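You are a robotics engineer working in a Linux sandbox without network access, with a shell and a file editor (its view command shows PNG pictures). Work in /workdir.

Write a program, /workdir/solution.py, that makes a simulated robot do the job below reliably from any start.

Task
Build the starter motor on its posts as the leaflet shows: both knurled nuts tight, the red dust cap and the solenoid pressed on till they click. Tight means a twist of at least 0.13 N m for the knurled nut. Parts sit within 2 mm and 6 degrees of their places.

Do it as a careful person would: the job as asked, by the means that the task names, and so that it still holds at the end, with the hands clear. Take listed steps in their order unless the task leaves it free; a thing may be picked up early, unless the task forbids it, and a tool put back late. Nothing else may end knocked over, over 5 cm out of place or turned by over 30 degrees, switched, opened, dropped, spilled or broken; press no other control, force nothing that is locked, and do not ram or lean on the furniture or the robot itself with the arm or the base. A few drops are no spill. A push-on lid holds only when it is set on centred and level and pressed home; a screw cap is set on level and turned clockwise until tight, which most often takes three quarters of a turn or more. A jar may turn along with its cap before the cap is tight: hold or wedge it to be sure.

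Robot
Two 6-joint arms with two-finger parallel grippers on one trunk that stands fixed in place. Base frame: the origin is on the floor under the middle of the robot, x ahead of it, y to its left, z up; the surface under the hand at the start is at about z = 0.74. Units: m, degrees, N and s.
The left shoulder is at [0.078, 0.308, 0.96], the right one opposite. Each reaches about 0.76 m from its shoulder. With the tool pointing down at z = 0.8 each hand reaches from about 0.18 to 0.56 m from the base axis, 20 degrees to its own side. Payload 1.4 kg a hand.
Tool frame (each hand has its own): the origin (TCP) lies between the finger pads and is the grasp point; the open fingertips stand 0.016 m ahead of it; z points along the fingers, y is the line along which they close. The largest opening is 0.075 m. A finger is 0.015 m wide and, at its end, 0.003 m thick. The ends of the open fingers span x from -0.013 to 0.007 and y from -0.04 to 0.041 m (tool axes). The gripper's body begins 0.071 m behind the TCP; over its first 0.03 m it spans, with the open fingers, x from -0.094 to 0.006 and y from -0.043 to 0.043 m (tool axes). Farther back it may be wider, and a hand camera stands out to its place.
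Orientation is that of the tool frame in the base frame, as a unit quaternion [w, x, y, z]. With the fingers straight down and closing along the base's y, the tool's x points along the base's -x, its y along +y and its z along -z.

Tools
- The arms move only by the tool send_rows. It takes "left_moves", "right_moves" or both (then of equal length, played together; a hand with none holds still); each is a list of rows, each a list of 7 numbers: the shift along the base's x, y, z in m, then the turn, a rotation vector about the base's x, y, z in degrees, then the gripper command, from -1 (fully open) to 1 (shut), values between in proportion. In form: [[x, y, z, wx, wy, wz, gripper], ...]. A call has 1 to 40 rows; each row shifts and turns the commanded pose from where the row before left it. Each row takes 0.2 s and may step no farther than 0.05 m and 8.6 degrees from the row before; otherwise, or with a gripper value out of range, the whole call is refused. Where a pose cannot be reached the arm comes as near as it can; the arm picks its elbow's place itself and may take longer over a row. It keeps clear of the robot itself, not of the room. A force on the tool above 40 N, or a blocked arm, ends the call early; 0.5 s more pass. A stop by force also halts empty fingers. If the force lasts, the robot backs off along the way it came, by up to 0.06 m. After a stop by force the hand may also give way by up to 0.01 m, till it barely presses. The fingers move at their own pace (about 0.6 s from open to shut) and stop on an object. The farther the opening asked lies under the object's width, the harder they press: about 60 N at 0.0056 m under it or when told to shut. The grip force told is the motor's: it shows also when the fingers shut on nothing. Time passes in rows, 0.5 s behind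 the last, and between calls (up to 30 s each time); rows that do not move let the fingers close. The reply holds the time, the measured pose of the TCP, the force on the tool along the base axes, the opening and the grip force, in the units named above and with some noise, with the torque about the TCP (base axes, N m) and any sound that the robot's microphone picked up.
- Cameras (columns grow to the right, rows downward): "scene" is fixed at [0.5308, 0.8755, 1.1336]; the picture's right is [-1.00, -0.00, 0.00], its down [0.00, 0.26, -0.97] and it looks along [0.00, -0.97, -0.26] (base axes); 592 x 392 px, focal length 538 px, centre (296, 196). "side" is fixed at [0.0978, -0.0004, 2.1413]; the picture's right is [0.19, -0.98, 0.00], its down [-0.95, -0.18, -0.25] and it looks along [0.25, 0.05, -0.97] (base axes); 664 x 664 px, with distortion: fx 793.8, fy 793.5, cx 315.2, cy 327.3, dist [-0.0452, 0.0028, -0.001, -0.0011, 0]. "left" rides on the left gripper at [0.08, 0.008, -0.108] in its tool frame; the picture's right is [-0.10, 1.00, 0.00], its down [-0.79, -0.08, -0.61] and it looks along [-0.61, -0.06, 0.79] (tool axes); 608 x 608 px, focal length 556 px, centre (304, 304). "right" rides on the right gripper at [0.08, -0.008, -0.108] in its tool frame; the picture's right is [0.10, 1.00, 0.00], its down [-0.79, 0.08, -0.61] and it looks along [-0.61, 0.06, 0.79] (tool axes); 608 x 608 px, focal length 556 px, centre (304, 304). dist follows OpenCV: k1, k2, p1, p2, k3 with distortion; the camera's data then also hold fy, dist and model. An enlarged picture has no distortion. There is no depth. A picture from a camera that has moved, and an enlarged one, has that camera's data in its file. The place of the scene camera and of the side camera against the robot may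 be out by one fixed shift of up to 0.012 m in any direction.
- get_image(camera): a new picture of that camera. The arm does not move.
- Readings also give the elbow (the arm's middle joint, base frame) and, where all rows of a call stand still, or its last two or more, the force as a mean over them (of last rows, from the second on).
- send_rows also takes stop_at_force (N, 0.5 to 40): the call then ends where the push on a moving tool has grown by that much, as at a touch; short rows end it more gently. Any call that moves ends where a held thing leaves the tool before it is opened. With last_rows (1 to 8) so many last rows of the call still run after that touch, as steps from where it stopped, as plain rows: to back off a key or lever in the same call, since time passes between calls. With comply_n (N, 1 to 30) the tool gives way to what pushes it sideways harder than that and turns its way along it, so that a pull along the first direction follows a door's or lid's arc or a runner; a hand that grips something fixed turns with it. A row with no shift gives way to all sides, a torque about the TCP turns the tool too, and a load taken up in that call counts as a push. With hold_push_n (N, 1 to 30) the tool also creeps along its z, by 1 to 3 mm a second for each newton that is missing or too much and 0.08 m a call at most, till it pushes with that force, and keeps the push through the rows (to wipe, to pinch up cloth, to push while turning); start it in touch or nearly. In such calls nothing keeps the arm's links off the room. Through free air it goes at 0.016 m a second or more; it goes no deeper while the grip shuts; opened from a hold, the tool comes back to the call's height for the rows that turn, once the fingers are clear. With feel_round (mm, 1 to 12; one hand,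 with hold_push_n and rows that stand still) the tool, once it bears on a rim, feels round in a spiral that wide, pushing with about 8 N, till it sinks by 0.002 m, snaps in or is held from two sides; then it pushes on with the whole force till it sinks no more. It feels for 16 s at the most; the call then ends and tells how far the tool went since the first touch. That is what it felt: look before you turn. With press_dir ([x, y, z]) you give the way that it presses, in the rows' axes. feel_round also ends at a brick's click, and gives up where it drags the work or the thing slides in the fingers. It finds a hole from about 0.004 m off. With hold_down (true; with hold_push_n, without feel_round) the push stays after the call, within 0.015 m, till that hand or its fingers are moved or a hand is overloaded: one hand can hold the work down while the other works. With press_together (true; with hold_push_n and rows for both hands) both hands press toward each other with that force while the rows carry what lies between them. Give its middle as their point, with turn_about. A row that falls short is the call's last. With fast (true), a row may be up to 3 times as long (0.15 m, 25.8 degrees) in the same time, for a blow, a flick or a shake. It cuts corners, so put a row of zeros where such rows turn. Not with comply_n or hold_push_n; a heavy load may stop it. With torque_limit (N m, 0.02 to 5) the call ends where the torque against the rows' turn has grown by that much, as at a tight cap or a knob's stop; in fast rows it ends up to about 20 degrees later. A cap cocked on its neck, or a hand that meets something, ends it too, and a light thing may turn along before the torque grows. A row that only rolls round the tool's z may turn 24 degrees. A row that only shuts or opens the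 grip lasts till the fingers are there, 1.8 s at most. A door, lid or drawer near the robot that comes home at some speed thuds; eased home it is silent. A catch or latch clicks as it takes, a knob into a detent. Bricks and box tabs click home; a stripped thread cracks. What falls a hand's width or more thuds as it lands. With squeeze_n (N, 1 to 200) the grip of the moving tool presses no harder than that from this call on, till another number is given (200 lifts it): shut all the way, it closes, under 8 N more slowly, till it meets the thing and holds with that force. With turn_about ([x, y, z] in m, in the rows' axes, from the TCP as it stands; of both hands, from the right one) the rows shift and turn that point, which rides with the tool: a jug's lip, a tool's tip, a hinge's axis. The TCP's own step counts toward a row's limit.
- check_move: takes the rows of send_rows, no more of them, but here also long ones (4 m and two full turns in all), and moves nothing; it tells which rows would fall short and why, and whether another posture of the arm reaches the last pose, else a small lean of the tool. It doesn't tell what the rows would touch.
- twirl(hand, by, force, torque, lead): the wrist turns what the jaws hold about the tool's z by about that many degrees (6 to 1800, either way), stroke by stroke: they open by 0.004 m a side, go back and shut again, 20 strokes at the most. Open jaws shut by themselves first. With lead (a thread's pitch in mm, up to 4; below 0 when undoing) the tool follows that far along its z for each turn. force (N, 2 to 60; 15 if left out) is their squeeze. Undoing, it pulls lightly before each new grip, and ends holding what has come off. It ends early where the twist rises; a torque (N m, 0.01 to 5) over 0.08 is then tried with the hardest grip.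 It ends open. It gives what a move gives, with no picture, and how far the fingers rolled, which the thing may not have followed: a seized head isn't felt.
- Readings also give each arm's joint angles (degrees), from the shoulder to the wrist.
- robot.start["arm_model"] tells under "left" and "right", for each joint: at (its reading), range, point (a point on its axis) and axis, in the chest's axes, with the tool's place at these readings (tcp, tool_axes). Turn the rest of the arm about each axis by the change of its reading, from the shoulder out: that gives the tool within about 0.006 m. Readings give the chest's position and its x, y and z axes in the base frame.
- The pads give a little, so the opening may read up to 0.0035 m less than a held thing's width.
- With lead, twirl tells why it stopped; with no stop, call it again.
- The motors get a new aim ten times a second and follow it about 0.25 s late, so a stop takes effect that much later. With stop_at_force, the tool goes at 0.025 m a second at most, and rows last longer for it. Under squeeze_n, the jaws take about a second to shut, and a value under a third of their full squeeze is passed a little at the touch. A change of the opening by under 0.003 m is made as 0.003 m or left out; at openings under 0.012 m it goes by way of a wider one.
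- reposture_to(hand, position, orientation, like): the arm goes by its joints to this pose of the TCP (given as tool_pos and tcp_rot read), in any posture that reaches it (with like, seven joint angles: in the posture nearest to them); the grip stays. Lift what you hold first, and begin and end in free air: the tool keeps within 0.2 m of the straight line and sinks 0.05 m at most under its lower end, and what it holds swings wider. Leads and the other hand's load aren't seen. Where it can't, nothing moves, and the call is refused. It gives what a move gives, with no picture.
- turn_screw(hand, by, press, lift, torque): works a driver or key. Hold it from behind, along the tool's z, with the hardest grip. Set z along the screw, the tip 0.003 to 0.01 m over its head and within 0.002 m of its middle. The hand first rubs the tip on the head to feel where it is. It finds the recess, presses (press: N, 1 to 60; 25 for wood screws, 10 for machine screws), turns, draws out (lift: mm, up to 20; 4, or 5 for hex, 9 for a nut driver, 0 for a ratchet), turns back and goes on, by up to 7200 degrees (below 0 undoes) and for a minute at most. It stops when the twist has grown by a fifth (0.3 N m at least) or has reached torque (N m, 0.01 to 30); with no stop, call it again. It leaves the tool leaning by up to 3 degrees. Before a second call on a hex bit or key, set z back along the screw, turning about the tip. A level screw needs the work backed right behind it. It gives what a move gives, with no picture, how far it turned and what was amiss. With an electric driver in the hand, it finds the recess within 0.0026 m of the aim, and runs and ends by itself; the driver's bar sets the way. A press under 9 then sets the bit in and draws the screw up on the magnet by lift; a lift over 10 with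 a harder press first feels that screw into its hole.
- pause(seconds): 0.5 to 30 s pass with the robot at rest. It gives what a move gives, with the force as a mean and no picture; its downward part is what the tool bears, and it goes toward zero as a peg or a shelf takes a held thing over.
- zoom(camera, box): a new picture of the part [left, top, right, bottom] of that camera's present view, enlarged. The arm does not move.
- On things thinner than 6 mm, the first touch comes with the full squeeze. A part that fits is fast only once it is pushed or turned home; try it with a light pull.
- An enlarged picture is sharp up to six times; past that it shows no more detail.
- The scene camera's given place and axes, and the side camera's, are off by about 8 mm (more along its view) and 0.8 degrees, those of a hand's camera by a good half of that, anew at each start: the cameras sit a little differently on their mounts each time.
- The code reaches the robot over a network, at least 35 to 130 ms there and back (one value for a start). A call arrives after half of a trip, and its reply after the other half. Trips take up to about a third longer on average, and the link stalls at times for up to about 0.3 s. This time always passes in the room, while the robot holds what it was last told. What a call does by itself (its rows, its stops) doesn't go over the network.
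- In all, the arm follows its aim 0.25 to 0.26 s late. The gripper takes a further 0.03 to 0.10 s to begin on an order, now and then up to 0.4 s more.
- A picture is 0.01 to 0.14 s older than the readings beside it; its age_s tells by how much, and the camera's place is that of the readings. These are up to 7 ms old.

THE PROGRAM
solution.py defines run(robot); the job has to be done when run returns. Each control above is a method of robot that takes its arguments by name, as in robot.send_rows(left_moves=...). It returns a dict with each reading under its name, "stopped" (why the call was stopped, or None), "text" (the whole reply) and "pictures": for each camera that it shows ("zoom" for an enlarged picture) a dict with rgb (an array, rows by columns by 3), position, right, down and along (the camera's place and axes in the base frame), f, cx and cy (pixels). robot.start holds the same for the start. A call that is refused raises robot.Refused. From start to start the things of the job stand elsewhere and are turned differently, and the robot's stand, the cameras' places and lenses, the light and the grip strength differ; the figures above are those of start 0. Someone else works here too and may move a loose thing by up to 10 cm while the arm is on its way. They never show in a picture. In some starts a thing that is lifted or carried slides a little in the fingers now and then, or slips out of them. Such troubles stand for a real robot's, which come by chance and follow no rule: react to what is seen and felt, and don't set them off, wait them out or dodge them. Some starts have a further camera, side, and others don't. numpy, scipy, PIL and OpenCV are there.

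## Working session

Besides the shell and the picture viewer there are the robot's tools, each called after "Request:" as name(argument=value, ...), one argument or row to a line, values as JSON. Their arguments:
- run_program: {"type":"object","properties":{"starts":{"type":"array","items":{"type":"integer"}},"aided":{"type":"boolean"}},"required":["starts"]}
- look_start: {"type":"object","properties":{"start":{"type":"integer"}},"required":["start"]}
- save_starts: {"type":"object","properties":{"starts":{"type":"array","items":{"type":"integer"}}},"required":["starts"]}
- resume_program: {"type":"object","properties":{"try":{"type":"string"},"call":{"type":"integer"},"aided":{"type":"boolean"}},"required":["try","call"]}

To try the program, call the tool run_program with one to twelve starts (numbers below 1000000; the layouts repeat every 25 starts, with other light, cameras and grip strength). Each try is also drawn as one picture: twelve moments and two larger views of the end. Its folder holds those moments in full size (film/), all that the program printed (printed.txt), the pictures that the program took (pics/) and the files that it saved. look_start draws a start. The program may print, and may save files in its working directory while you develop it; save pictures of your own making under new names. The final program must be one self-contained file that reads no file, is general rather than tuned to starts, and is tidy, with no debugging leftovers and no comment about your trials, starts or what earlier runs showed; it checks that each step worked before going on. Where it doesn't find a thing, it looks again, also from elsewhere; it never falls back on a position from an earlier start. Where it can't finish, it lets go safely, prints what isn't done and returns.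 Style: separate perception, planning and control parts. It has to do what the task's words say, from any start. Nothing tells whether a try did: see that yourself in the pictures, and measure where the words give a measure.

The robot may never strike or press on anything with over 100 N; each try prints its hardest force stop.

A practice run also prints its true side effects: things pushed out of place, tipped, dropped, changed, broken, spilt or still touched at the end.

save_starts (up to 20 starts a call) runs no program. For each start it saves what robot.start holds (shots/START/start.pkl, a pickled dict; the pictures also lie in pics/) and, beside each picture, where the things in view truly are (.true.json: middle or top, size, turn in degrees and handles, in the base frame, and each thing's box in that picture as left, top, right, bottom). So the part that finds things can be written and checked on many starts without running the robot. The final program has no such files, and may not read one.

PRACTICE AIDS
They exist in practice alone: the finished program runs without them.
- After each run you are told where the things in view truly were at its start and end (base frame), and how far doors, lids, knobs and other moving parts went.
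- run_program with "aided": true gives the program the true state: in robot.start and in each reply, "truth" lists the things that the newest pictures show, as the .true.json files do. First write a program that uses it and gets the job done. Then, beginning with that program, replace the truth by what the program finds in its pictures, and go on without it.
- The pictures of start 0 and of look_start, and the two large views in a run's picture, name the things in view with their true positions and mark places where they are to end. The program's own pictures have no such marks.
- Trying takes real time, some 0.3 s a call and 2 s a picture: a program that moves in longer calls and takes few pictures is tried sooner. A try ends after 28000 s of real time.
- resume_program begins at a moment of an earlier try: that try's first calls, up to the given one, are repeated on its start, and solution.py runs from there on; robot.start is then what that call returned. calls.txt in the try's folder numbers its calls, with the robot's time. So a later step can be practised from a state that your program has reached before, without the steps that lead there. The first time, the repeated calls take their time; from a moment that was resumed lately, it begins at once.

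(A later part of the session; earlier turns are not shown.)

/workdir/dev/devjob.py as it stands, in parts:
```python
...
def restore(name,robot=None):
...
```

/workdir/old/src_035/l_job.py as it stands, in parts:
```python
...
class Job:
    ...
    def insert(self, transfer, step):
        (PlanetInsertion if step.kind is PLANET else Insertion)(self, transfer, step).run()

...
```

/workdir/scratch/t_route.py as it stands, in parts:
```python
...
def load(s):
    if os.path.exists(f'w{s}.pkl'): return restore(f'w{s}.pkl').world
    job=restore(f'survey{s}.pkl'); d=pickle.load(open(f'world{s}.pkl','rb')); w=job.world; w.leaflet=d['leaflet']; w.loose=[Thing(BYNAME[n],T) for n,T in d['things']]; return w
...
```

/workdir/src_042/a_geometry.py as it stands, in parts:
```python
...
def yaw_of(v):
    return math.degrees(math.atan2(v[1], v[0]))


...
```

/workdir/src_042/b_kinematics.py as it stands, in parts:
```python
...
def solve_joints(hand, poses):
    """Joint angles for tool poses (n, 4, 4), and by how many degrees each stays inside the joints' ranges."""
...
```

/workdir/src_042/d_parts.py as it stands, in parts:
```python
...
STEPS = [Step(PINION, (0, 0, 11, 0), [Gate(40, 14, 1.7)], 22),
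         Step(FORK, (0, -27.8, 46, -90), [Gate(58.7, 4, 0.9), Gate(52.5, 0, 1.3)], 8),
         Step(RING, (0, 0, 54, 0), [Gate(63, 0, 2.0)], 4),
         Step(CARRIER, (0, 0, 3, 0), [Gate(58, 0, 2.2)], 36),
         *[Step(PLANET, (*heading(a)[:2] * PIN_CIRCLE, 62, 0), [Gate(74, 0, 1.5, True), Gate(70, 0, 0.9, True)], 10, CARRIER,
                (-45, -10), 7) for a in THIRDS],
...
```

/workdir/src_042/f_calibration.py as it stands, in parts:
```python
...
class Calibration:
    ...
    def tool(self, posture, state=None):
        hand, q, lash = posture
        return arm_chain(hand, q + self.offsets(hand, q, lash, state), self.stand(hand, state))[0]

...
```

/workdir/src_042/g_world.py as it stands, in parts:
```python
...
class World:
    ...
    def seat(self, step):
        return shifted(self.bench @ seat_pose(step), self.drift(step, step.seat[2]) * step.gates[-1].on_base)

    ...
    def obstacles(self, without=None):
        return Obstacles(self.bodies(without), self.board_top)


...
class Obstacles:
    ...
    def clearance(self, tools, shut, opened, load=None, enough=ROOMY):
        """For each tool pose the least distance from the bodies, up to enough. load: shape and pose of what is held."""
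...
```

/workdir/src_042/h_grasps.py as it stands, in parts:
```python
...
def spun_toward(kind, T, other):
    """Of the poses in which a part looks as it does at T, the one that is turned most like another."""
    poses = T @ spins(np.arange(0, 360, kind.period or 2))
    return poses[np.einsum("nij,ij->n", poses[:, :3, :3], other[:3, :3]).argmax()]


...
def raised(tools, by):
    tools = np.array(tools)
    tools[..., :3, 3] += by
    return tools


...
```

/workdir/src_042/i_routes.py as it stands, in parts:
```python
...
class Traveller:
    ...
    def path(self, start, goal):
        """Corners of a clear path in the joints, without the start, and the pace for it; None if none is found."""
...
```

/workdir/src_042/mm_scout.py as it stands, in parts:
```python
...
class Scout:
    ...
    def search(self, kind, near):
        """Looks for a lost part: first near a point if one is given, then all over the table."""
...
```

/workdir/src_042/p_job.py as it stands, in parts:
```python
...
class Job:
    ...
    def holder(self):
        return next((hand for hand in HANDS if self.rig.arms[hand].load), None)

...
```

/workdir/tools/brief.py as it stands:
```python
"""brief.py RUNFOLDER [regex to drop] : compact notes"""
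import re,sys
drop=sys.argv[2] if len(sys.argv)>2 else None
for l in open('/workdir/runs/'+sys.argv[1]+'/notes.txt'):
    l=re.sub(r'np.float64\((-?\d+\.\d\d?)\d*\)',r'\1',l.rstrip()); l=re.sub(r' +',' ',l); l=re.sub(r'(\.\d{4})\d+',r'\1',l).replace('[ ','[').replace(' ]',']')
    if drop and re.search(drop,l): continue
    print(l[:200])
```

```bash
cd /workdir; for s in 27 34 35; do echo == $s; python3 tools/brief.py 043_start$s 'candidate' | awk '/STEP s17/{p=1} p' | cut -c1-175 | grep -v "miss miss" ; done
```

```text
== 27
STEP s17 call 989 t 1516 real 3754 in calls 3051 cpu 247 MB 362
480 1515.9 == kind solenoid hand right cost 3.8 tilt 80.0 lift 0.0 direct True
481 1526.6 locate score [0.81] n [364] moved [-0.61 0.31 -0.15 -0.54 0.19 0.35] paint 0.75
482 1531.3 at grip miss [-0.42 -0.56 -0.47 0.16 -0.37 0.41]
483 1533.0 shut width 0.0418 miss [0.1 -0.33 -0.53 0.25 -0.49 0.38]
484 1552.0 load score [0.75 0.87] n [355 444] anchors [0.67 0.75] moved [-1.56 -0.91 -0.43 -0.4 0.12 0.06]
486 1555.7 load score [0.77 0.87] n [355 443] anchors [0.63 0.75] moved [0.76 0.21 0.16 0.11 -0.04 -0.11]
488 1557.0 swing foot [0.5 -2.2 107.39] strain [0.05 -0.17 -0.03 0.45 -0.19 -0.03]
489 1558.3 load score [0.76 0.85] n [328 440] anchors [0.55 0.73] moved [-0.13 0.14 0.06 0.04 0.01 0.03]
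491 1559.8 load score [0.77 0.86] n [321 435] anchors [0.57 0.74] moved [-0.26 0.06 -0.07 -0.08 0.03 0.12]
493 1561.1 swing foot [-1.21 -0.21 85.84] strain [-0.05 0.15 0.07 0.15 0.01 -0.04]
494 1562.0 swing foot [-1. -0.44 85.67] strain [-0.02 0.23 0.09 0.16 -0.02 -0.02]
495 1563.0 swing foot [-1.05 0.01 85.31] strain [-0.05 0.21 0.07 0.43 0.01 -0.02]
496 1564.5 down foot [4.75 0.26 84.55] strain [0.03 1.03 -0.09 2.34 -1.45 1.11]
497 1569.3 wiggle foot [-2.77 1.26 73.12] strain [0.18 -1.05 -0.15 -0.54 1.52 -0.76]
498 1570.2 press push 3 foot [-2.75 1.21 73.12] strain [0.18 -1.06 -0.14 -0.54 1.49 -0.77] F [3.1, 2.2, -4.1] heard
499 1571.6 press push 6 foot [-3.7 0.89 71.31] strain [0.17 -1.16 -0.3 -0.55 1.71 -0.77] F [2.9, 2.1, -1.7] heard
500 1573.0 press push 9 foot [-7.32 0.71 64.48] strain [0.12 -1.25 -0.48 -2.04 2.89 -1.17] F [4.3, 4.0, 0.9] heard
501 1574.9 load score [0.66 0.8] n [310 418] anchors [0.62 0.74] moved [3.94 -0.16 0.82 0.42 -5.74 0.21]
502 1574.9 TROUBLE trouble the solenoid has not clicked
503 1579.8 == kind solenoid hand right cost 0.8 tilt 80.0 lift 0.0 direct False
504 1592.0 set over 2.3458 strain [-0.12 0.88 0.19 -0.51 -0.02 0.02]
505 1594.1 == kind solenoid hand right cost 3.3 tilt 70.0 lift 0.0 direct True
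506 1595.9 locate score [0.84] n [270] moved [0.18 3.6 0.37 -4.84 0.23 -0.22] paint 0.83
507 1599.6 at grip miss [-0.13 0.24 0.38 0.31 -0.23 0.15]
508 1601.3 shut width 0.0407 miss [-0.2 0.41 0.26 0.32 -0.29 0.16]
509 1619.6 load score [0.79 0.79] n [239 132] anchors [0.61 0.75] moved [-0.77 -0.62 0.32 -0.23 0.15 -1.01]
511 1622.3 load score [0.79 0.78] n [239 183] anchors [0.56 0.76] moved [-0.35 -0.3 -0.09 0.03 0.03 -1.14]
513 1625.0 load score [0.77 0.79] n [236 181] anchors [0.57 0.74] moved [-0.54 -0.04 -0.05 0.15 0.15 -0.5]
515 1626.3 swing foot [-0.99 1.14 108.21] strain [0.16 0.38 0.04 -0.07 0.56 0.27]
516 1627.2 swing foot [-1.31 0.58 105.58] strain [0.12 0.17 -0.06 0.13 0.55 0.27]
517 1628.6 load score [0.78 0.88] n [238 126] anchors [0.56 0.75] moved [0.2 -0.2 -0.11 -0.1 -0.1 -0.4]
519 1630.1 load score [0.77 0.8] n [238 160] anchors [0.55 0.72] moved [1.11 0.59 0.59 -0.04 0.02 -0.31]
521 1631.4 swing foot [-1.4 -1.35 85.35] strain [0.16 0.23 -0.3 0.32 0.59 0.02]
522 1633.0 down foot [0.34 0.12 68.14] strain [-0.1 -0.15 0.25 -0.32 0.07 0.05]
523 1633.9 swing foot [-0.29 0.21 64.48] strain [-0. 0.03 0.18 0.17 0.21 0.05]
524 1634.9 swing foot [-0.12 -0.01 64.27] strain [-0.05 0.13 0.2 0.2 0.18 0.13]
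525 1635.8 swing foot [0.13 0.3 64.18] strain [-0.09 0.14 0.18 0.48 0.21 0.14]
526 1636.8 swing foot [0.33 0.4 64.02] strain [-0.04 0.17 0.2 0.61 0.19 0.21]
527 1637.7 swing foot [0.13 0.5 64.09] strain [-0.07 0.31 0.18 0.59 0.18 0.21]
528 1639.3 press push 3 foot [-0.33 0.08 63.16] strain [-0.04 0.14 -0.21 1.4 0.32 0.31] F [-0.4, 0.1, 2.2] heard
529 1640.8 press push 6 foot [-0.47 0.45 62.04] strain [-0.05 -0.06 -0.13 1.4 0.42 0.32] F [-0.7, -0.8, 5.7] heard
530 1642.4 press push 9 foot [-0.97 0.27 61.31] strain [-0.14 -0.12 -0.23 1.51 0.5 0.43] F [0.0, 0.1, 7.1] heard
531 1643.9 press push 12 foot [-1.67 -0.37 59.75] strain [-0.15 -0.22 -0.25 1.3 0.51 0.42] F [-0.1, -0.2, 10.9] heard
532 1645.5 press push 15 foot [-2.59 -0.48 58.08] strain [-0.02 -0.45 -0.5 1.78 0.69 0.55] F [-0.5, 0.8, 12.1] heard
533 1647.8 press push 18 foot [-3.07 -1.89 55.61] strain [-0.13 -0.74 -0.61 1.9 0.6 0.6] F [-0.4, -0.6, 15.3] heard snap
534 1654.3 after score [0.74 0.84] n [237 324] moved [0.18 0.44 0.27 0.02 0.09 2.16] anchors [0.62 0.79] paint 0.74
DONE
STEP end call 1088 t 1661 real 4118 in calls 3405 cpu 259 MB 362
== 34
STEP s17 call 1014 t 1580 real 3607 in calls 2890 cpu 252 MB 340
482 1580.5 == kind solenoid hand right cost 1.8 tilt 60.0 lift 0.0 direct True
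483 1588.5 locate score [0.88] n [286] moved [-1.93 2.63 0.32 -3.77 0.22 0.21] paint 0.82
484 1596.0 at grip miss [0.67 0.42 0.93 0.28 -0.19 -0.21]
485 1597.6 shut width 0.0416 miss [1.05 -0.08 0.69 0.26 -0.25 -0.16]
486 1611.3 load score [0.88 0.81] n [259 280] anchors [0.73 0.81] moved [0.29 -0.85 0.54 -0.34 0.04 -2.16]
488 1613.8 load score [0.91 0.83] n [261 359] anchors [0.82 0.81] moved [-0.33 0.08 0.39 0.06 0.13 -0.65]
490 1617.3 load score [0.91 0.84] n [261 349] anchors [0.71 0.8] moved [-0.35 0.22 -0.77 0.04 0.07 -0.02]
492 1618.6 swing foot [-0.52 1.49 108.99] strain [-0.05 0.26 -0.03 0.01 0.14 0.15]
493 1619.6 swing foot [-1.25 1.24 105.48] strain [-0.06 -0.01 -0.02 0.01 0.15 0.13]
494 1620.9 load score [0.9 0.84] n [262 336] anchors [0.76 0.78] moved [0.37 0.06 0.59 0.12 -0.06 -0.]
496 1622.5 load score [0.9 0.84] n [263 356] anchors [0.75 0.8] moved [-0.1 -0.29 -0.1 -0.07 0.06 -0.11]
498 1623.8 swing foot [1.15 -0.35 86.55] strain [-0.02 0.28 -0.1 0.86 -0.05 -0.22]
499 1624.8 swing foot [1.4 -0.21 85.61] strain [-0.02 0.28 -0.11 1.04 -0.04 -0.23]
500 1625.7 swing foot [0.53 -0.65 84.73] strain [-0.05 0.35 -0.08 0.64 -0.06 0.24]
501 1627.3 down foot [-0.1 6. 84.47] strain [0.1 1.25 0.66 -0.31 1.87 -0.88]
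502 1632.0 wiggle foot [0.69 -1.51 77.69] strain [-0.2 -0.61 -0.19 0.5 -0.82 0.07]
503 1633.0 press push 3 foot [0.66 -1.51 77.66] strain [-0.21 -0.61 -0.19 0.48 -0.83 0.08] F [2.0, 0.7, -3.1] heard
504 1634.4 press push 6 foot [1.01 -2.09 76.3] strain [-0.21 -0.74 -0.18 0.48 -1.11 0.07] F [1.7, 1.3, -0.3] heard
505 1635.7 press push 9 foot [0.75 -7.85 64.92] strain [-0.32 -1.44 -0.71 0.48 -3.25 0.29] F [1.6, 1.9, 0.9] heard
506 1637.5 load score [0.79 0.58] n [282 339] anchors [0.73 0.77] moved [0.01 3.06 0.16 8.82 0.13 -2.09]
507 1637.5 TROUBLE trouble the solenoid has not clicked
508 1642.5 == kind solenoid hand right cost 1.2 tilt 60.0 lift 0.0 direct True
509 1648.9 load score [0.79 0.68] n [277 289] anchors [0.83 0.81] moved [0.13 0.07 0.42 -0.46 0.02 -1.1]
511 1650.5 load score [0.82 0.63] n [280 315] anchors [0.81 0.81] moved [-0.02 -0.02 -0.04 0. 0.04 -1.99]
513 1653.2 load score [0.85 0.69] n [275 336] anchors [0.84 0.8] moved [-0. -0.01 0.01 0.04 0.01 -2.63]
515 1659.8 swing foot [-1.26 -0.05 108.15] strain [0.1 0.18 -0.19 0.34 0. -0.12]
516 1660.7 swing foot [-1.1 -0.22 107.89] strain [0.03 0.27 -0.16 0.33 -0.02 -0.12]
517 1661.7 swing foot [-1.96 -0.55 105.77] strain [0.09 0.11 -0.14 0.19 -0.02 -0.13]
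518 1663.0 load score [0.85 0.79] n [280 327] anchors [0.7 0.78] moved [0.07 -0.3 -0.09 -0.05 0.04 -2.15]
520 1665.7 load score [0.88 0.8] n [283 339] anchors [0.71 0.8] moved [-0.05 0.22 -0.11 0.11 -0.07 -0.58]
522 1667.1 swing foot [-0.52 0.6 87.78] strain [-0.03 0.12 0.14 -0.15 0.17 0.29]
523 1668.1 swing foot [-0.41 0.43 85.03] strain [-0.01 0.03 0.17 0.02 0.16 0.24]
524 1669.7 down foot [1.48 0.94 69.61] strain [-0.06 0.1 0.15 0.57 -0.14 -0.26]
525 1670.6 swing foot [1.01 0.24 64.65] strain [0.05 0.08 0.14 0.67 0.08 0.17]
526 1671.6 swing foot [1.2 0.25 64.51] strain [0.07 0.17 0.18 0.68 0.1 0.16]
527 1672.6 swing foot [1.21 0.52 64.39] strain [0.13 0.09 0.42 0.4 0.39 0.49]
528 1673.5 swing foot [1.07 0.74 64.52] strain [0.11 0.19 0.48 0.39 0.41 0.28]
529 1674.5 swing foot [0.9 0.82 64.42] strain [0.09 0.32 0.43 0.43 0.4 0.28]
530 1675.7 press push 3 foot [0.7 0.47 63.52] strain [0.12 0.13 0.59 0.19 0.42 0.37] F [-1.3, -1.2, 2.2] heard
531 1676.8 press push 6 foot [0.74 -0. 62.89] strain [0.16 0.06 0.57 0.2 0.37 0.35] F [-1.5, -0.1, 5.7] heard
532 1678.0 press push 9 foot [0.42 -0.3 61.45] strain [0.13 -0.17 0.72 -0.02 0.26 0.48] F [-4.7, -1.7, 8.6] heard
533 1679.1 press push 12 foot [0.16 -0.35 60.58] strain [0.1 -0.3 0.78 -0.02 0.18 0.25] F [0.1, -0.2, 12.2] heard
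534 1680.3 press push 15 foot [-0.31 -1.23 59.04] strain [0.16 -0.53 0.86 -0.32 0.2 0.59] F [-0.2, -1.2, 15.7] heard snap
535 1685.1 after score [0.76 0.78] n [390 412] moved [0.17 0.17 0.28 -0.03 -0.01 -0.11] anchors [0.72 0.81] paint 0.82
DONE
STEP end call 1111 t 1692 real 3890 in calls 3166 cpu 260 MB 340
== 35
STEP s17 call 1188 t 1765 real 4097 in calls 3383 cpu 253 MB 358
545 1764.7 == kind solenoid hand right cost 1.9 tilt 70.0 lift 0.0 direct True
546 1772.5 locate score [0.86] n [357] moved [-1.66 -0.99 0.28 -1.48 1.82 1.82] paint 0.88
547 1776.3 at grip miss [1.19 -0.09 -0.11 -0.33 -0.08 -0.13]
548 1777.9 shut width 0.0416 miss [0.94 -0.51 -0.3 -0.39 -0.09 -0.01]
549 1799.0 load score [0.84 0.79] n [247 343] anchors [0.59 0.75] moved [0.21 -1.21 -0.55 -0.43 -0.37 -0.01]
551 1800.7 load score [0.84 0.78] n [247 344] anchors [0.64 0.73] moved [0.07 -0.13 0.09 0.02 -0.07 -0.05]
553 1802.1 swing foot [-1.06 -2.09 107.25] strain [-0.07 0.04 0. -0.04 -0.07 -0.08]
554 1803.5 load score [0.85 0.77] n [247 348] anchors [0.64 0.71] moved [0.15 0.18 0.12 -0.04 -0.01 0.09]
556 1806.9 load score [0.84 0.77] n [247 350] anchors [0.73 0.7] moved [-0.04 0.16 0.08 0.07 0. -0.06]
558 1808.3 swing foot [-1.79 1. 85.71] strain [-0.05 0.23 -0.22 -0.01 0.21 0.09]
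559 1809.2 swing foot [-1.64 1.07 85.67] strain [-0.05 0.32 -0.19 0.01 0.23 0.12]
560 1810.2 swing foot [-1.43 1.03 85.48] strain [-0.04 0.41 -0.2 0.1 0.21 0.08]
561 1812.0 down foot [0.18 3.38 83.43] strain [0.16 1.28 0.57 -0.55 1.32 -0.59]
562 1816.8 wiggle foot [-0.35 -1.94 73.25] strain [-0.23 -0.85 -0.02 -0.21 -1.17 0.58]
563 1817.7 press push 3 foot [-0.39 -2. 73.15] strain [-0.23 -0.86 -0.02 -0.22 -1.19 0.54] F [5.2, 2.4, -3.8] heard
564 1819.1 press push 6 foot [-0.29 -3.01 69.44] strain [-0.31 -0.99 -0.49 0.28 -1.83 0.85] F [3.7, 2.6, -2.6] heard
565 1820.5 press push 9 foot [-0.77 -5.35 63.47] strain [-0.54 -1.04 -1.09 0.39 -3.41 0.97] F [3.1, 3.5, -1.9] heard
566 1822.2 load score [0.83 0.76] n [255 344] anchors [0.68 0.71] moved [-0.2 1.72 -0.1 2.46 0.07 -0.02]
567 1822.2 TROUBLE trouble the solenoid has not clicked
568 1826.8 == kind solenoid hand right cost 1.4 tilt 70.0 lift 0.0 direct True
569 1836.9 load score [0.85 0.77] n [255 341] anchors [0.61 0.72] moved [0.01 -0.16 -0.07 -0.02 0.07 0.02]
571 1838.6 load score [0.85 0.76] n [255 340] anchors [0.67 0.73] moved [0.08 -0.12 0.13 -0.02 -0.04 -0.05]
573 1840.0 swing foot [-0.86 -1.72 106.01] strain [0.07 -0.08 -0.27 0.11 -0.1 0.12]
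574 1841.3 load score [0.85 0.76] n [252 346] anchors [0.73 0.71] moved [0.13 0.3 0.15 0.07 -0.07 0.13]
576 1842.9 load score [0.85 0.76] n [255 347] anchors [0.73 0.71] moved [-0.04 -0.13 -0. -0.07 0.11 -0.02]
578 1844.3 swing foot [-1.37 -0.17 86.17] strain [-0.02 0.17 -0.12 0.04 0.19 -0.15]
579 1845.2 swing foot [-1.37 -0.17 85.76] strain [-0.02 0.22 -0.11 0.05 0.19 -0.14]
580 1846.2 swing foot [-1.38 -0.18 85.67] strain [-0.02 0.33 -0.11 0.05 0.19 -0.13]
581 1847.2 swing foot [-0.84 -0.04 85.17] strain [-0. 0.34 -0.11 0.24 0.25 0.06]
582 1848.7 down foot [0.26 2.83 83.88] strain [0.13 1.4 0.55 -0.73 1.17 -0.71]
583 1853.5 wiggle foot [0.03 -2.63 74.17] strain [-0.08 -0.75 -0.22 0.11 -1.08 0.61]
584 1854.5 press push 3 foot [0.01 -2.64 74.08] strain [-0.08 -0.76 -0.22 0.12 -1.08 0.62] F [4.9, 2.2, -4.0] heard
585 1855.8 press push 6 foot [0.08 -3.58 71.28] strain [-0.18 -0.8 -0.57 0.39 -1.75 0.75] F [2.4, 2.0, -2.5] heard
586 1857.2 press push 9 foot [-0.32 -3.84 68.08] strain [-0.41 -0.91 -0.77 0.4 -2.46 1.14] F [1.9, 2.6, 0.0] heard
587 1858.5 press push 12 foot [-0.75 -5.5 62.19] strain [-0.59 -1.3 -0.93 0.31 -3.57 1.14] F [2.5, 3.2, 1.9] heard
588 1859.9 press push 15 foot [-1.79 -5.98 60.78] strain [-0.61 -1.35 -1.04 0.2 -3.68 1.14] F [3.6, 3.6, 5.4] heard
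589 1862.0 press push 18 foot [-2.18 -6.54 59.53] strain [-0.6 -1.4 -1.25 0.49 -3.87 0.73] F [4.2, 3.3, 8.1] heard
590 1864.9 load score [0.83 0.73] n [262 339] anchors [0.68 0.71] moved [-0.09 1.67 -0.17 2.53 -0.13 0.07]
591 1864.9 TROUBLE trouble the solenoid has not clicked
592 1869.4 == kind solenoid hand right cost 1.1 tilt 70.0 lift 0.0 direct False
593 1881.8 set over 4.1015 strain [-0.18 -0.04 0.05 2.33 -0.17 -0.21]
594 1882.8 set over 3.8338 strain [-0.15 0.14 0.07 2.85 -0.06 -0.16]
595 1883.8 set over 3.7591 strain [-0.15 0.48 0.08 2.85 -0.07 -0.16]
596 1886.1 == kind solenoid hand right cost 0.9 tilt 40.0 lift 0.0 direct True
597 1889.0 locate score [0.74] n [420] moved [1.08 -0.2 0.4 0.02 -0.05 0.04] paint 0.78
598 1893.0 at grip miss [-0.9 0.58 0.13 0.21 0.33 -0.12]
599 1894.7 shut width 0.0403 miss [-0.95 0.27 -0.05 0.12 0.34 -0.15]
600 1908.8 load score [0.7 0.78] n [316 181] anchors [0.77 0.76] moved [-0.06 -0.32 1.24 -0.22 0.14 0.17]
602 1910.4 load score [0.71 0.79] n [314 182] anchors [0.78 0.75] moved [-0.02 -0.02 -0.03 -0.08 -0.01 0.21]
604 1911.8 swing foot [-1.48 -1.01 106.32] strain [-0.06 -0.03 -0.25 0.12 0.03 0.1]
605 1913.1 load score [0.65 0.75] n [311 180] anchors [0.72 0.73] moved [-0.15 0.31 -0.41 0.07 -0.02 0.13]
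607 1914.6 load score [0.7 0.77] n [312 177] anchors [0.73 0.73] moved [-0.05 -0.02 -0.05 0.04 0.07 0.43]
609 1916.0 swing foot [-1.01 -0.52 84.74] strain [-0.06 0.07 -0.17 0.27 0.02 -0.17]
610 1917.5 down foot [0.22 0.05 70.73] strain [0.05 -0.1 0.71 -0.87 0.1 -0.01]
611 1918.5 swing foot [-0.75 -0.72 64.6] strain [0.02 0.22 0.14 -0.06 -0.01 -0.08]
612 1919.5 swing foot [-0.73 -0.38 64.56] strain [-0.02 0.33 0.13 0.02 -0.03 -0.09]
613 1920.4 swing foot [-0.56 -0.37 64.65] strain [-0.01 0.45 0.14 0.02 -0.03 -0.06]
614 1921.4 swing foot [-0.25 -0.04 64.22] strain [-0.02 0.5 0.12 0.21 -0.03 -0.11]
615 1922.3 swing foot [-0.36 -0.05 64.04] strain [-0.02 0.61 0.11 0.21 -0.03 -0.1]
616 1923.7 press push 3 foot [-0.97 -0.21 63.08] strain [-0.07 0.5 0.13 0.12 -0.11 -0.22] F [-3.8, -2.4, 2.1] heard
617 1925.0 press push 6 foot [-1.27 -0.23 62.09] strain [-0.08 0.42 0.04 0.23 -0.11 -0.19] F [-0.3, -0.5, 6.4] heard
618 1926.4 press push 9 foot [-1.86 -0.65 61.03] strain [-0.09 0.32 0.04 0.11 -0.11 -0.13] F [-1.5, -0.7, 9.4] heard
619 1927.8 press push 12 foot [-2.19 -0.84 59.99] strain [-0.04 0.2 0.03 0.12 -0.12 -0.2] F [-1.0, -1.1, 13.1] heard
620 1929.2 press push 15 foot [-4.12 -1.87 57.47] strain [-0.08 0.05 -0.15 -0.09 -0.1 0.12] F [-4.3, -2.3, 15.5] heard snap
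621 1934.3 after score [0.72 0.74] n [404 430] moved [-0.28 -0.38 0.44 -0.06 0.17 -0.73] anchors [0.76 0.75] paint 0.8
DONE
STEP end call 1316 t 1941 real 4539 in calls 3812 cpu 268 MB 358
```

```bash
cd /workdir; for d in runs/04[13]_start*; do b=$(basename $d); python3 tools/brief.py $b 'candidate' | awk '/STEP s17/{p=1} p' | python3 -c "
import sys,re
o=[]
for l in sys.stdin:
    m=re.match(r' *\d+ [\d.]+ (swing|down|wiggle|press).*?foot \[(\S+) (\S+) (\S+)\]',l)
    if m: o.append({'swing':'','down':'D','wiggle':'W','press':'P'}[m[1]]+'%.0f'%float(m[4])+('!' if 'snap' in l and m[1]=='press' else ''))
    elif 'TROUBLE' in l: o.append('T')
if o: print('$b',*o)
" | cut -c1-200; done; python3 tools/brief.py 043_start35 candidate | awk '$1>=366 && $1<=400' | grep -v "miss miss" | cut -c1-170
```

```text
041_start112 109 106 85 D66 64 P63 P63 P62 P61 P60 P59!
041_start31 T T 109 107 86 82 D69 65 63 P63 P62 P60 P59 P58 P56!
041_start33 T 106 85 D69 66 65 65 65 65 P64 P63 P62 P60 P59 P55!
041_start38 T 110 106 85 D68 64 64 64 64 64 P64 P63 P62 P62 P60!
041_start41 T T T T T T 109 106 86 83 D69 64 64 64 64 64 P63 P62 P62 P61 P59!
041_start44 T 106 86 86 85 D69 66 64 64 64 P63 P62 P61 P60 P59 P57!
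043_start25 T 108 107 86 85 D68 64 64 64 64 64 P63 P62 P61 P59 P57!
043_start26 109 106 84 D70 66 64 64 64 64 P63 P62 P61 P60 P59 P57!
043_start27 107 86 86 85 D85 W73 P73 P71 P64 T 108 106 85 D68 64 64 64 64 64 P63 P62 P61 P60 P58 P56!
043_start28 104 82 D69 65 65 65 64 65 P64 P62 P61 P60 P58!
043_start29 107 87 86 86 85 D69 65 65 64 65 65 P64 P63 P62 P60 P58!
043_start32 107 85 D69 65 65 64 64 64 P64 P63 P62 P62 P61 P59!
043_start34 109 105 87 86 85 D84 W78 P78 P76 P65 T 108 108 106 88 85 D70 65 65 64 65 64 P64 P63 P61 P61 P59!
043_start35 107 86 86 85 D83 W73 P73 P69 P63 T 106 86 86 86 85 D84 W74 P74 P71 P68 P62 P61 P60 T 106 85 D71 65 65 65 64 64 P63 P62 P61 P60 P57!
043_start40 T 108 106 90 83 D70 66 66 P65 P62 P62 P61 P59!
043_start46 105 86 86 86 86 84 D68 64 64 64 64 64 P63 P63 P61 P60 P59 P58!
366 1110.1 shut width 0.0251 miss [-0.76 0.32 -0.66 0.18 0.06 0.03]
367 1120.8 load score [0.77 0.83] n [231 139] anchors [0.76 0.69] moved [-0.89 0.72 0.67 0.53 0.49 -0.08]
369 1125.6 load score [0.75 0.79] n [231 141] anchors [0.76 0.68] moved [0.04 0.07 -0.01 0.12 -0.06 -0.07]
371 1126.9 swing foot [0.53 -0.3 168.67] strain [-0. 0.24 -0.18 0.46 -0.05 0.17]
372 1127.9 swing foot [0.66 -0.33 166.7] strain [0. 0.2 -0.15 0.51 -0.04 0.16]
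373 1128.9 swing foot [0.65 -0.32 166.62] strain [0. 0.31 -0.15 0.51 -0.04 0.16]
374 1129.8 swing foot [0.58 -0.38 166.51] strain [0.08 0.42 -0.15 0.51 -0.02 0.11]
375 1130.8 swing foot [0.6 -0.18 166.25] strain [-0.06 0.48 -0.08 0.39 -0.23 0.17]
376 1131.8 swing foot [0.54 -0.4 166.01] strain [-0.05 0.89 -0.06 0.39 -0.17 0.07]
377 1136.5 wiggle foot [-1.71 1.45 160.51] strain [-0.04 -0.4 -0.39 0.19 0.01 0.13]
378 1137.5 press push 3 foot [-1.83 1.39 160.61] strain [-0.05 -0.39 -0.36 0.12 0.01 0.12] F [2.0, -2.5, 1.3] heard
379 1138.9 press push 6 foot [-2.35 1.81 159.42] strain [-0.08 -0.38 -0.64 0.34 -0. 0.45] F [2.8, -2.0, 3.2] heard
380 1140.2 press push 9 foot [-2.96 2.1 158.08] strain [-0.04 -0.45 -0.75 0.33 0.04 0.5] F [2.4, -1.7, 6.6] heard
381 1141.6 press push 12 foot [-4.21 2.59 156.28] strain [-0.11 -0.55 -0.77 0.02 0.02 0.44] F [2.4, -1.4, 9.4] heard
382 1143.0 press push 15 foot [-4.96 2.64 154.88] strain [-0.2 -0.6 -0.96 0.13 -0.1 0.44] F [2.0, -0.4, 12.2] heard
383 1145.6 press push 18 foot [-6.63 3.54 151.9] strain [-0.15 -0.69 -1.3 0.14 -0.08 0.51] F [1.7, -0.4, 15.5] heard
384 1148.8 load score [0.76 0.79] n [227 137] anchors [0.74 0.69] moved [0.3 -0.41 -0.1 -0.18 -0.06 0.1]
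385 1148.8 TROUBLE trouble the dust cap has not clicked
386 1152.1 == kind dust cap hand left cost 0.4 tilt 50.0 lift 0.0 direct True
387 1164.1 load score [0.76 0.76] n [230 148] anchors [0.8 0.75] moved [-0.3 0.17 0.16 0.07 -0.21 0.]
389 1166.9 load score [0.73 0.73] n [228 143] anchors [0.79 0.73] moved [0.13 -0.02 -0.05 0.07 0.17 -0.02]
391 1168.2 swing foot [0.38 -0.34 167.82] strain [-0.05 0.28 -0.34 0.21 -0.22 0.16]
392 1169.2 swing foot [0.79 -0.43 166.5] strain [-0.03 0.21 -0.26 0.24 -0.22 0.08]
393 1170.1 swing foot [1.11 -0.74 166.27] strain [-0.07 0.66 -0.22 0.33 -0.31 0.09]
394 1171.2 swing foot [1.31 -0.01 166.3] strain [-0.09 0.92 0.18 -0.17 -0.53 0.41]
395 1176.0 wiggle foot [-2.03 -1.18 160.8] strain [-0.11 -0.55 -0.26 0.03 0.36 -0.09]
396 1176.9 press push 3 foot [-2.03 -1.18 160.8] strain [-0.11 -0.55 -0.26 0.03 0.36 -0.09] F [0.6, 0.5, -2.0] heard
397 1178.3 press push 6 foot [-2.77 -1.61 160.02] strain [-0.05 -0.55 -0.28 -0.11 0.75 -0.26] F [3.6, -1.4, 1.1] heard
398 1179.7 press push 9 foot [-3.28 -1.63 158.58] strain [-0.06 -0.7 -0.29 -0.18 0.82 -0.25] F [2.9, -1.3, 5.7] heard
399 1181.0 press push 12 foot [-4.51 -0.59 156.65] strain [0.02 -0.85 -0.19 -0.71 1.05 -0.09] F [1.7, -1.0, 7.2] heard
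400 1182.4 press push 15 foot [-4.79 -0.25 155.59] strain [-0.16 -0.87 -0.4 -0.51 1.04 0.] F [2.2, -1.7, 12.2] heard
```

```bash
cd /workdir; python3 tools/brief.py 043_start35 candidate | awk '$1>=401 && $1<=408' | grep -v "miss miss" | cut -c1-170; for d in runs/04[013]_start*; do b=$(basename $d); python3 tools/brief.py $b 'candidate' | awk '/STEP s12/{p=1} /STEP s13/{p=0} p' | python3 -c "
import sys,re,math
o=[]
for l in sys.stdin:
    m=re.match(r' *\d+ [\d.]+ (swing|down|wiggle|press).*?foot \[(\S+) (\S+) (\S+)\]',l)
    if m: o.append({'swing':'','down':'D','wiggle':'W','press':'P'}[m[1]]+'%.0f'%(float(m[4])-100)+('! off %.1f F%s'%(math.hypot(float(m[2]),float(m[3])),re.search(r'F (\[.*\])',l)[1]) if 'snap' in l and m[1]=='press' else ''))
    elif 'TROUBLE' in l: o.append('T')
if o: print('$b',*o)
" | cut -c1-200; done
```

```text
401 1184.5 press push 18 foot [-5.38 -0. 154.38] strain [-0.17 -1.03 -0.29 -0.81 1.05 -0.07] F [2.6, -1.6, 15.4] heard
402 1185.8 press push 21 foot [-6.76 1.22 150.57] strain [-0.12 -1.36 -0.42 -1.02 1.06 0.04] F [1.8, -0.3, 18.4] heard snap
403 1191.3 after score [0.85 0.81] n [240 244] moved [0.1 0.03 0.02 -0.1 -0.26 0.47] anchors [0.8 0.69] paint 0.86
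404 1191.3 == kind knurled nut hand left cost 1.5 tilt 50.0 lift 0.0 direct True
405 1201.2 locate score [0.9] n [120] moved [-0.07 -1.88 0.17 -0.03 -0.5 -0.] paint 0.73
406 1205.8 at grip miss [0.49 0.48 -0.37 -0.11 -0.3 -0.09]
407 1207.8 shut width 0.0158 miss [1. 0.27 -0.16 -0.16 -0.42 0.01]
408 1219.2 load score [0.73 0.78] n [108 58] anchors [0.79 0.76] moved [-1.9 1.13 1.19 0.07 0.95 0.16]
040_start11 67 67 67 67 67 W62 61 61 61 61 61 P61 P60 P59 P52! off 3.1 F[-0.9, -0.5, 12.5]
040_start20 68 66 61 P61 P59 P58 P53! off 4.1 F[-0.2, 0.5, 12.3]
040_start21 66 61 P60 P59 P58 P54 P52! off 4.3 F[0.2, -1.2, 16.3]
040_start23 68 67 65 63 61 61 61 P60 P59 P58 P56! off 2.7 F[-1.2, -2.6, 13.8]
040_start8 T 68 68 68 W61 62 62 61 61 61 P61 P60 P59 P52! off 1.6 F[-2.6, 2.3, 13.4]
041_start112 T 69 68 68 68 W61 62 61 61 P60 P59 P58 P55! off 0.7 F[-0.6, -0.6, 12.2]
041_start31 68 68 67 67 67 W62 62 62 62 62 62 P60 P60 P58! off 0.9 F[-3.7, 3.1, 9.4]
041_start33 68 65 61 P60 P59 P58 P56! off 3.4 F[-1.0, 2.1, 13.7]
041_start38 65 61 61 61 61 61 P60 P60 P58 P53 P51 P51 P50 P48 P47! off 3.6 F[2.1, 0.3, 29.7]
041_start41 67 66 61 61 61 61 61 P60 P59 P59 P57! off 1.7 F[-1.2, 2.1, 14.4]
041_start44 68 68 63 62 62 62 62 62 P60 P59 P58 P56 P52! off 3.2 F[-0.8, -0.5, 18.7]
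041_start48 69 67 67 63 63 61 P60 P59 P58 P54! off 3.0 F[0.0, -0.8, 11.9]
043_start25 67 67 67 64 64 61 61 61 61 P60 P59 P58 P53! off 1.7 F[-1.8, -0.6, 13.4]
043_start26 66 61 61 P60 P59 P58 P57! off 0.5 F[-0.6, -0.6, 14.0]
043_start27 70 70 65 61 61 61 61 61 P60 P59 P59 P56 P54! off 1.4 F[-0.9, -1.7, 16.9]
043_start28 68 66 62 62 62 62 62 P61 P60 P59 P56! off 1.2 F[0.3, 1.1, 14.3]
043_start29 68 68 66 62 62 62 61 61 P60 P58 P56 P53! off 3.3 F[-0.5, -3.0, 15.1]
043_start30 68 68 67 67 67 W61 61 P60 P59 P58 P55 P50 P47! off 6.4 F[-1.3, -1.2, 18.0]
043_start32 69 67 67 67 66 66 66 W60 P60 P59 P58 P58 P56 P55 P54! off 4.6 F[1.6, 1.4, 19.5]
043_start34 65 61 P60 P59 P58 P56! off 1.2 F[-0.3, 0.8, 15.9]
043_start35 69 67 67 67 66 66 W61 P61 P59 P58 P56 P55 P52 T 68 66 66 66 W61 P61 P60 P59 P57 P56 P54 P51! off 6.9 F[1.8, -0.3, 18.4]
043_start40 68 65 62 61 61 61 61 P60 P59 P58 P50! off 2.5 F[-4.7, -3.2, 13.5]
043_start45 68 65 61 61 61 61 61 P60 P60 P59 P57! off 2.0 F[-1.0, 1.5, 14.7]
043_start46 T 66 60 P59 P59 P58 P54 P51! off 3.3 F[-0.8, 0.3, 16.0]
```

```bash
cd /workdir; for s in 28 30 35 40 46; do echo == $s; python3 tools/brief.py 043_start$s 'candidate' | awk '/STEP s0/{p=1} /STEP s1 /{p=0} p' | grep -E "==|shut|load|TROUBLE" | cut -c1-150 ; done
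```

```text
== 28
 56 81.8 == kind pinion drive hand right cost 2.9 tilt 60.0 lift 0.0090 direct True
 59 122.5 shut width 0.0207 miss [-0.63 -0.41 -0.83 -0.11 0.26 -0.02]
 60 147.7 load score [0.71 0.87] n [253 270] anchors [0.8 0.76] moved [0.11 0.62 0.6 1.99 -0.35 -0.15]
 61 147.7 TROUBLE trouble the pinion drive has shifted in the hand
 62 151.1 == kind pinion drive hand right cost 0.6 tilt 60.0 lift 0.0 direct False
 64 175.5 == kind pinion drive hand left cost 3.3 tilt -20.0 lift 0.0130 direct True
 67 192.6 shut width 0.0207 miss [0.45 0.45 -0.57 0.06 -0.34 -0.19]
 68 208.3 load score [0.9 0.8] n [335 172] anchors [0.83 0.74] moved [-0.33 -1.2 0.63 -0.01 0.57 -0.29]
 70 214.3 load score [0.91 0.78] n [335 139] anchors [0.82 0.78] moved [-0.06 -0.04 -0.06 -0.03 0.09 -0.]
== 30
 62 118.6 == kind pinion drive hand right cost 3.2 tilt 60.0 lift 0.0090 direct True
 65 133.3 shut width 0.0208 miss [-0.2 -1.21 0.54 -0.01 -1.03 -0.3]
 66 155.8 load score [0.7 0.82] n [245 220] anchors [0.76 0.76] moved [0.84 -0.47 0.41 0.47 -0.94 0.22]
 67 155.8 TROUBLE trouble the pinion drive has shifted in the hand
 68 159.4 == kind pinion drive hand right cost 0.6 tilt 60.0 lift 0.0 direct False
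 70 191.0 == kind pinion drive hand left cost 3.1 tilt 60.0 lift 0.0090 direct True
 73 213.6 shut width 0.0208 miss [-0.44 -0.34 -0.65 0. 0.01 -0.36]
 74 235.8 load score [0.82 0.8] n [192 323] anchors [0.76 0.76] moved [-0.33 0.52 0.62 0.28 0.36 0.12]
 76 240.1 load score [0.82 0.81] n [127 307] anchors [0.72 0.76] moved [-0.11 0.14 -0.12 -0.13 0.18 0.06]
== 35
 66 138.8 == kind pinion drive hand right cost 3.1 tilt 60.0 lift 0.0090 direct True
 69 156.9 shut width 0.0209 miss [-0.53 -0.49 -0.57 0.06 -0.09 -0.02]
 70 179.6 load score [0.73 0.87] n [309 240] anchors [0.78 0.78] moved [0.18 0.63 0.85 2.65 -0.82 0.06]
 71 179.6 TROUBLE trouble the pinion drive has shifted in the hand
 72 183.0 == kind pinion drive hand right cost 0.6 tilt 60.0 lift 0.0 direct False
 74 198.5 == kind pinion drive hand left cost 3.2 tilt 60.0 lift 0.0090 direct True
 77 218.1 shut width 0.0215 miss [-0.13 -0.17 0.47 -0.03 -0.26 -0.29]
 78 242.6 load score [0.75 0.82] n [244 243] anchors [0.78 0.78] moved [0.06 0.97 0.94 -1.35 0.14 0.06]
 80 245.3 load score [0.76 0.82] n [176 258] anchors [0.77 0.78] moved [-0.02 0.07 -0.09 -0.18 0.08 0.01]
== 40
 75 171.9 == kind pinion drive hand right cost 3.0 tilt 60.0 lift 0.0090 direct True
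 78 189.8 shut width 0.0212 miss [-0.06 -0.26 0.25 0.36 -0.37 0.02]
 79 201.2 load score [0.76 0.83] n [309 218] anchors [0.72 0.79] moved [-0.08 -0.26 0.54 1.31 -0.33 0.06]
 80 201.2 TROUBLE trouble the pinion drive has shifted in the hand
 81 204.5 == kind pinion drive hand right cost 0.6 tilt 60.0 lift 0.0 direct False
 83 220.4 == kind pinion drive hand left cost 3.2 tilt 60.0 lift 0.0090 direct True
 86 238.0 shut width 0.0212 miss [-0.47 -0.39 -0.04 -0.09 -0.15 -0.29]
 87 259.7 load score [0.77 0.83] n [197 279] anchors [0.78 0.76] moved [-0.06 0.96 0.56 0.48 0.01 0.01]
 89 263.0 load score [0.84 0.84] n [129 259] anchors [0.72 0.76] moved [-0.07 0.04 -0.13 -0.12 0.18 0.05]
== 46
 66 123.5 == kind pinion drive hand right cost 3.5 tilt 60.0 lift 0.0090 direct True
 69 141.9 shut width 0.021 miss [-0.6 0.39 -0.08 -0.24 -0.14 0.14]
 70 166.6 load score [0.77 0.89] n [231 347] anchors [0.78 0.83] moved [-0.1 0.64 -3.23 2.1 0.68 0.]
 71 166.6 TROUBLE trouble the pinion drive has shifted in the hand
 72 169.8 == kind pinion drive hand right cost 1.0 tilt 60.0 lift 0.0 direct False
 74 186.2 == kind pinion drive hand left cost 3.0 tilt 60.0 lift 0.0090 direct True
 77 203.7 shut width 0.0213 miss [-0.01 0.59 -1.75 0.15 0.26 0.02]
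 78 223.1 load score [0.78 0.85] n [242 324] anchors [0.77 0.82] moved [-0.1 0.95 -0.12 0.55 -0.18 -0.09]
 80 225.0 load score [0.79 0.85] n [184 305] anchors [0.75 0.83] moved [-0.01 0.02 -0.12 -0.16 0.06 0.03]
```

```bash
cd /workdir/scratch; cat > t_cw.py <<'E'
import sys; sys.path.insert(0,'/workdir/dev')
from devjob import *
for run,n in (('28',60),('30',66),('35',70),('40',79),('46',70)):
    job=restore(f'/workdir/runs/043_start{run}/n/{n:03d}.pkl'); h=job.holder(); arm=job.rig.arms[h]; load=arm.load; w=job.world; st=STEPS[0]
    seenT=job.saved['shapes'][0][0]
    others=w.obstacles(); seat=w.seat(st); tool=job.rig.tool(h)
    for name,LT in (('before',load.T),('seen',inv(tool)@seenT),('nominal',None)):
        if LT is None: LT=inv(load.grip.tool)
        T=spun_toward(load.kind,seat,tool@LT)@inv(LT)
        tools=np.array([raised(T,EZ*(z-11)*MM) for z in np.linspace(43,20,5)])
        print(run,name,others.clearance(tools,load.width,np.r_[[load.width]*4,load.width+4*MM],enough=8*MM)/MM,others.clearance(tools[-1:],load.width,load.width+8*MM,enough=8*MM)/MM,solve_joints(h,tools)[1].min().round(1),'az %.0f'%yaw_of(T[:3,2]))
E
python3 t_cw.py; sed -n '/^class Obstacles/,/^def /p' ../src/g_world.py
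```

```text
28 before [7.46 6.49 5.45 4.49 2.55] [2.22] 61.3 az 75
28 seen [ 4.32  2.96  1.6   0.25 -1.33] [-2.02] 62.1 az 75
28 nominal [8.   7.45 6.46 5.57 3.61] [2.92] 60.4 az 76
30 before [5.77 4.57 3.41 2.32 0.21] [-1.28] 49.1 az 74
30 seen [ 5.55  4.33  3.11  1.9  -0.68] [-1.7] 49.3 az 74
30 nominal [6.79 5.76 4.67 3.18 1.79] [1.63] 49.0 az 74
35 before [5.98 4.96 3.98 2.51 0.56] [0.43] 52.1 az 74
35 seen [ 3.49  2.11  0.74 -0.53 -3.09] [-2.79] 53.7 az 74
35 nominal [6.79 5.76 4.67 3.18 1.79] [1.63] 52.0 az 74
40 before [6.37 5.36 4.19 2.78 1.15] [1.09] 54.6 az 75
40 seen [ 4.22  2.87  1.52  0.18 -1.37] [-2.16] 55.3 az 75
40 nominal [6.79 5.76 4.67 3.18 1.79] [1.63] 55.2 az 74
46 before [6.78 5.68 4.61 3.15 2.09] [2.01] 28.1 az 105
46 seen [ 4.65  3.28  1.91  0.54 -2.63] [-1.68] 30.4 az 105
46 nominal [8.   7.45 6.46 5.57 3.61] [2.92] 28.3 az 104
class Obstacles:
    """Bodies, each a (shape, pose), that a hand has to keep clear of, and the height of the floor under them."""

    def __init__(self, bodies, floor=0.0):
        self.bodies, self.floor = bodies, floor
        self.middles = np.array([apply(T, shape.middle) for shape, T in bodies])
        self.sizes = np.array([shape.radius for shape, _ in bodies])
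        self.points = np.vstack([apply(T, shape.patches()[0]) for shape, T in bodies])
        self.radii = np.concatenate([shape.patches()[1] for shape, _ in bodies])
        self.owners = np.repeat(np.arange(len(bodies)), [len(shape.patches()[1]) for shape, _ in bodies])

    def clearance(self, tools, shut, opened, load=None, enough=ROOMY):
        """For each tool pose the least distance from the bodies, up to enough. load: shape and pose of what is held."""
        shut, opened = (np.broadcast_to(w, len(tools)) for w in (shut, opened))
        if len(tools) > 150:
            return np.concatenate([self.clearance(tools[k:k + 150], shut[k:k + 150], opened[k:k + 150], load, enough)
                                   for k in range(0, len(tools), 150)])

        def distance(points, rows=slice(None)):
            local = localized(tools[rows], points)
            d = gripper_distance(local, shut[rows, None], opened[rows, None])
            return d if load is None else np.minimum(d, load[0].hull_distance(apply(inv(load[1]), local)))

        near = np.flatnonzero((distance(self.middles) < self.sizes + enough).any(0)[self.owners])
        rough = distance(self.points[near, 0])
        least = rough.min(1, initial=enough)
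        rows, columns = np.nonzero((rough - self.radii[near] < least[:, None]) & (least[:, None] > -MM))
        fine = distance(self.points[near[columns]], rows).min(1)
        np.minimum.at(least, rows, fine)
        close = (fine < 4 * MM) & (least[rows] > -MM)
        rows, owners = rows[close], self.owners[near[columns[close]]]
        for owner in set(owners.tolist()):
            (shape, T), some = self.bodies[owner], np.unique(rows[owners == owner])
            rims = transformed(inv(T) @ tools[some], gripper_points(opened[some]))
            least[some] = np.minimum(least[some], shape.distance(rims.reshape(-1, 3)).reshape(len(some), -1).min(1))
        return least

    def tree(self):
        return KDTree(self.points.reshape(-1, 3), balanced_tree=False)

    def wrist_clearance(self, hand, tools):
        centres, radii = wrist_balls(hand, tools)
        distances = self.tree.query(centres, distance_upper_bound=0.08)[0]
        return (np.minimum(distances, centres[..., 2] - self.floor) - radii).min(1)


def trunk_gap(hand, tools):
```

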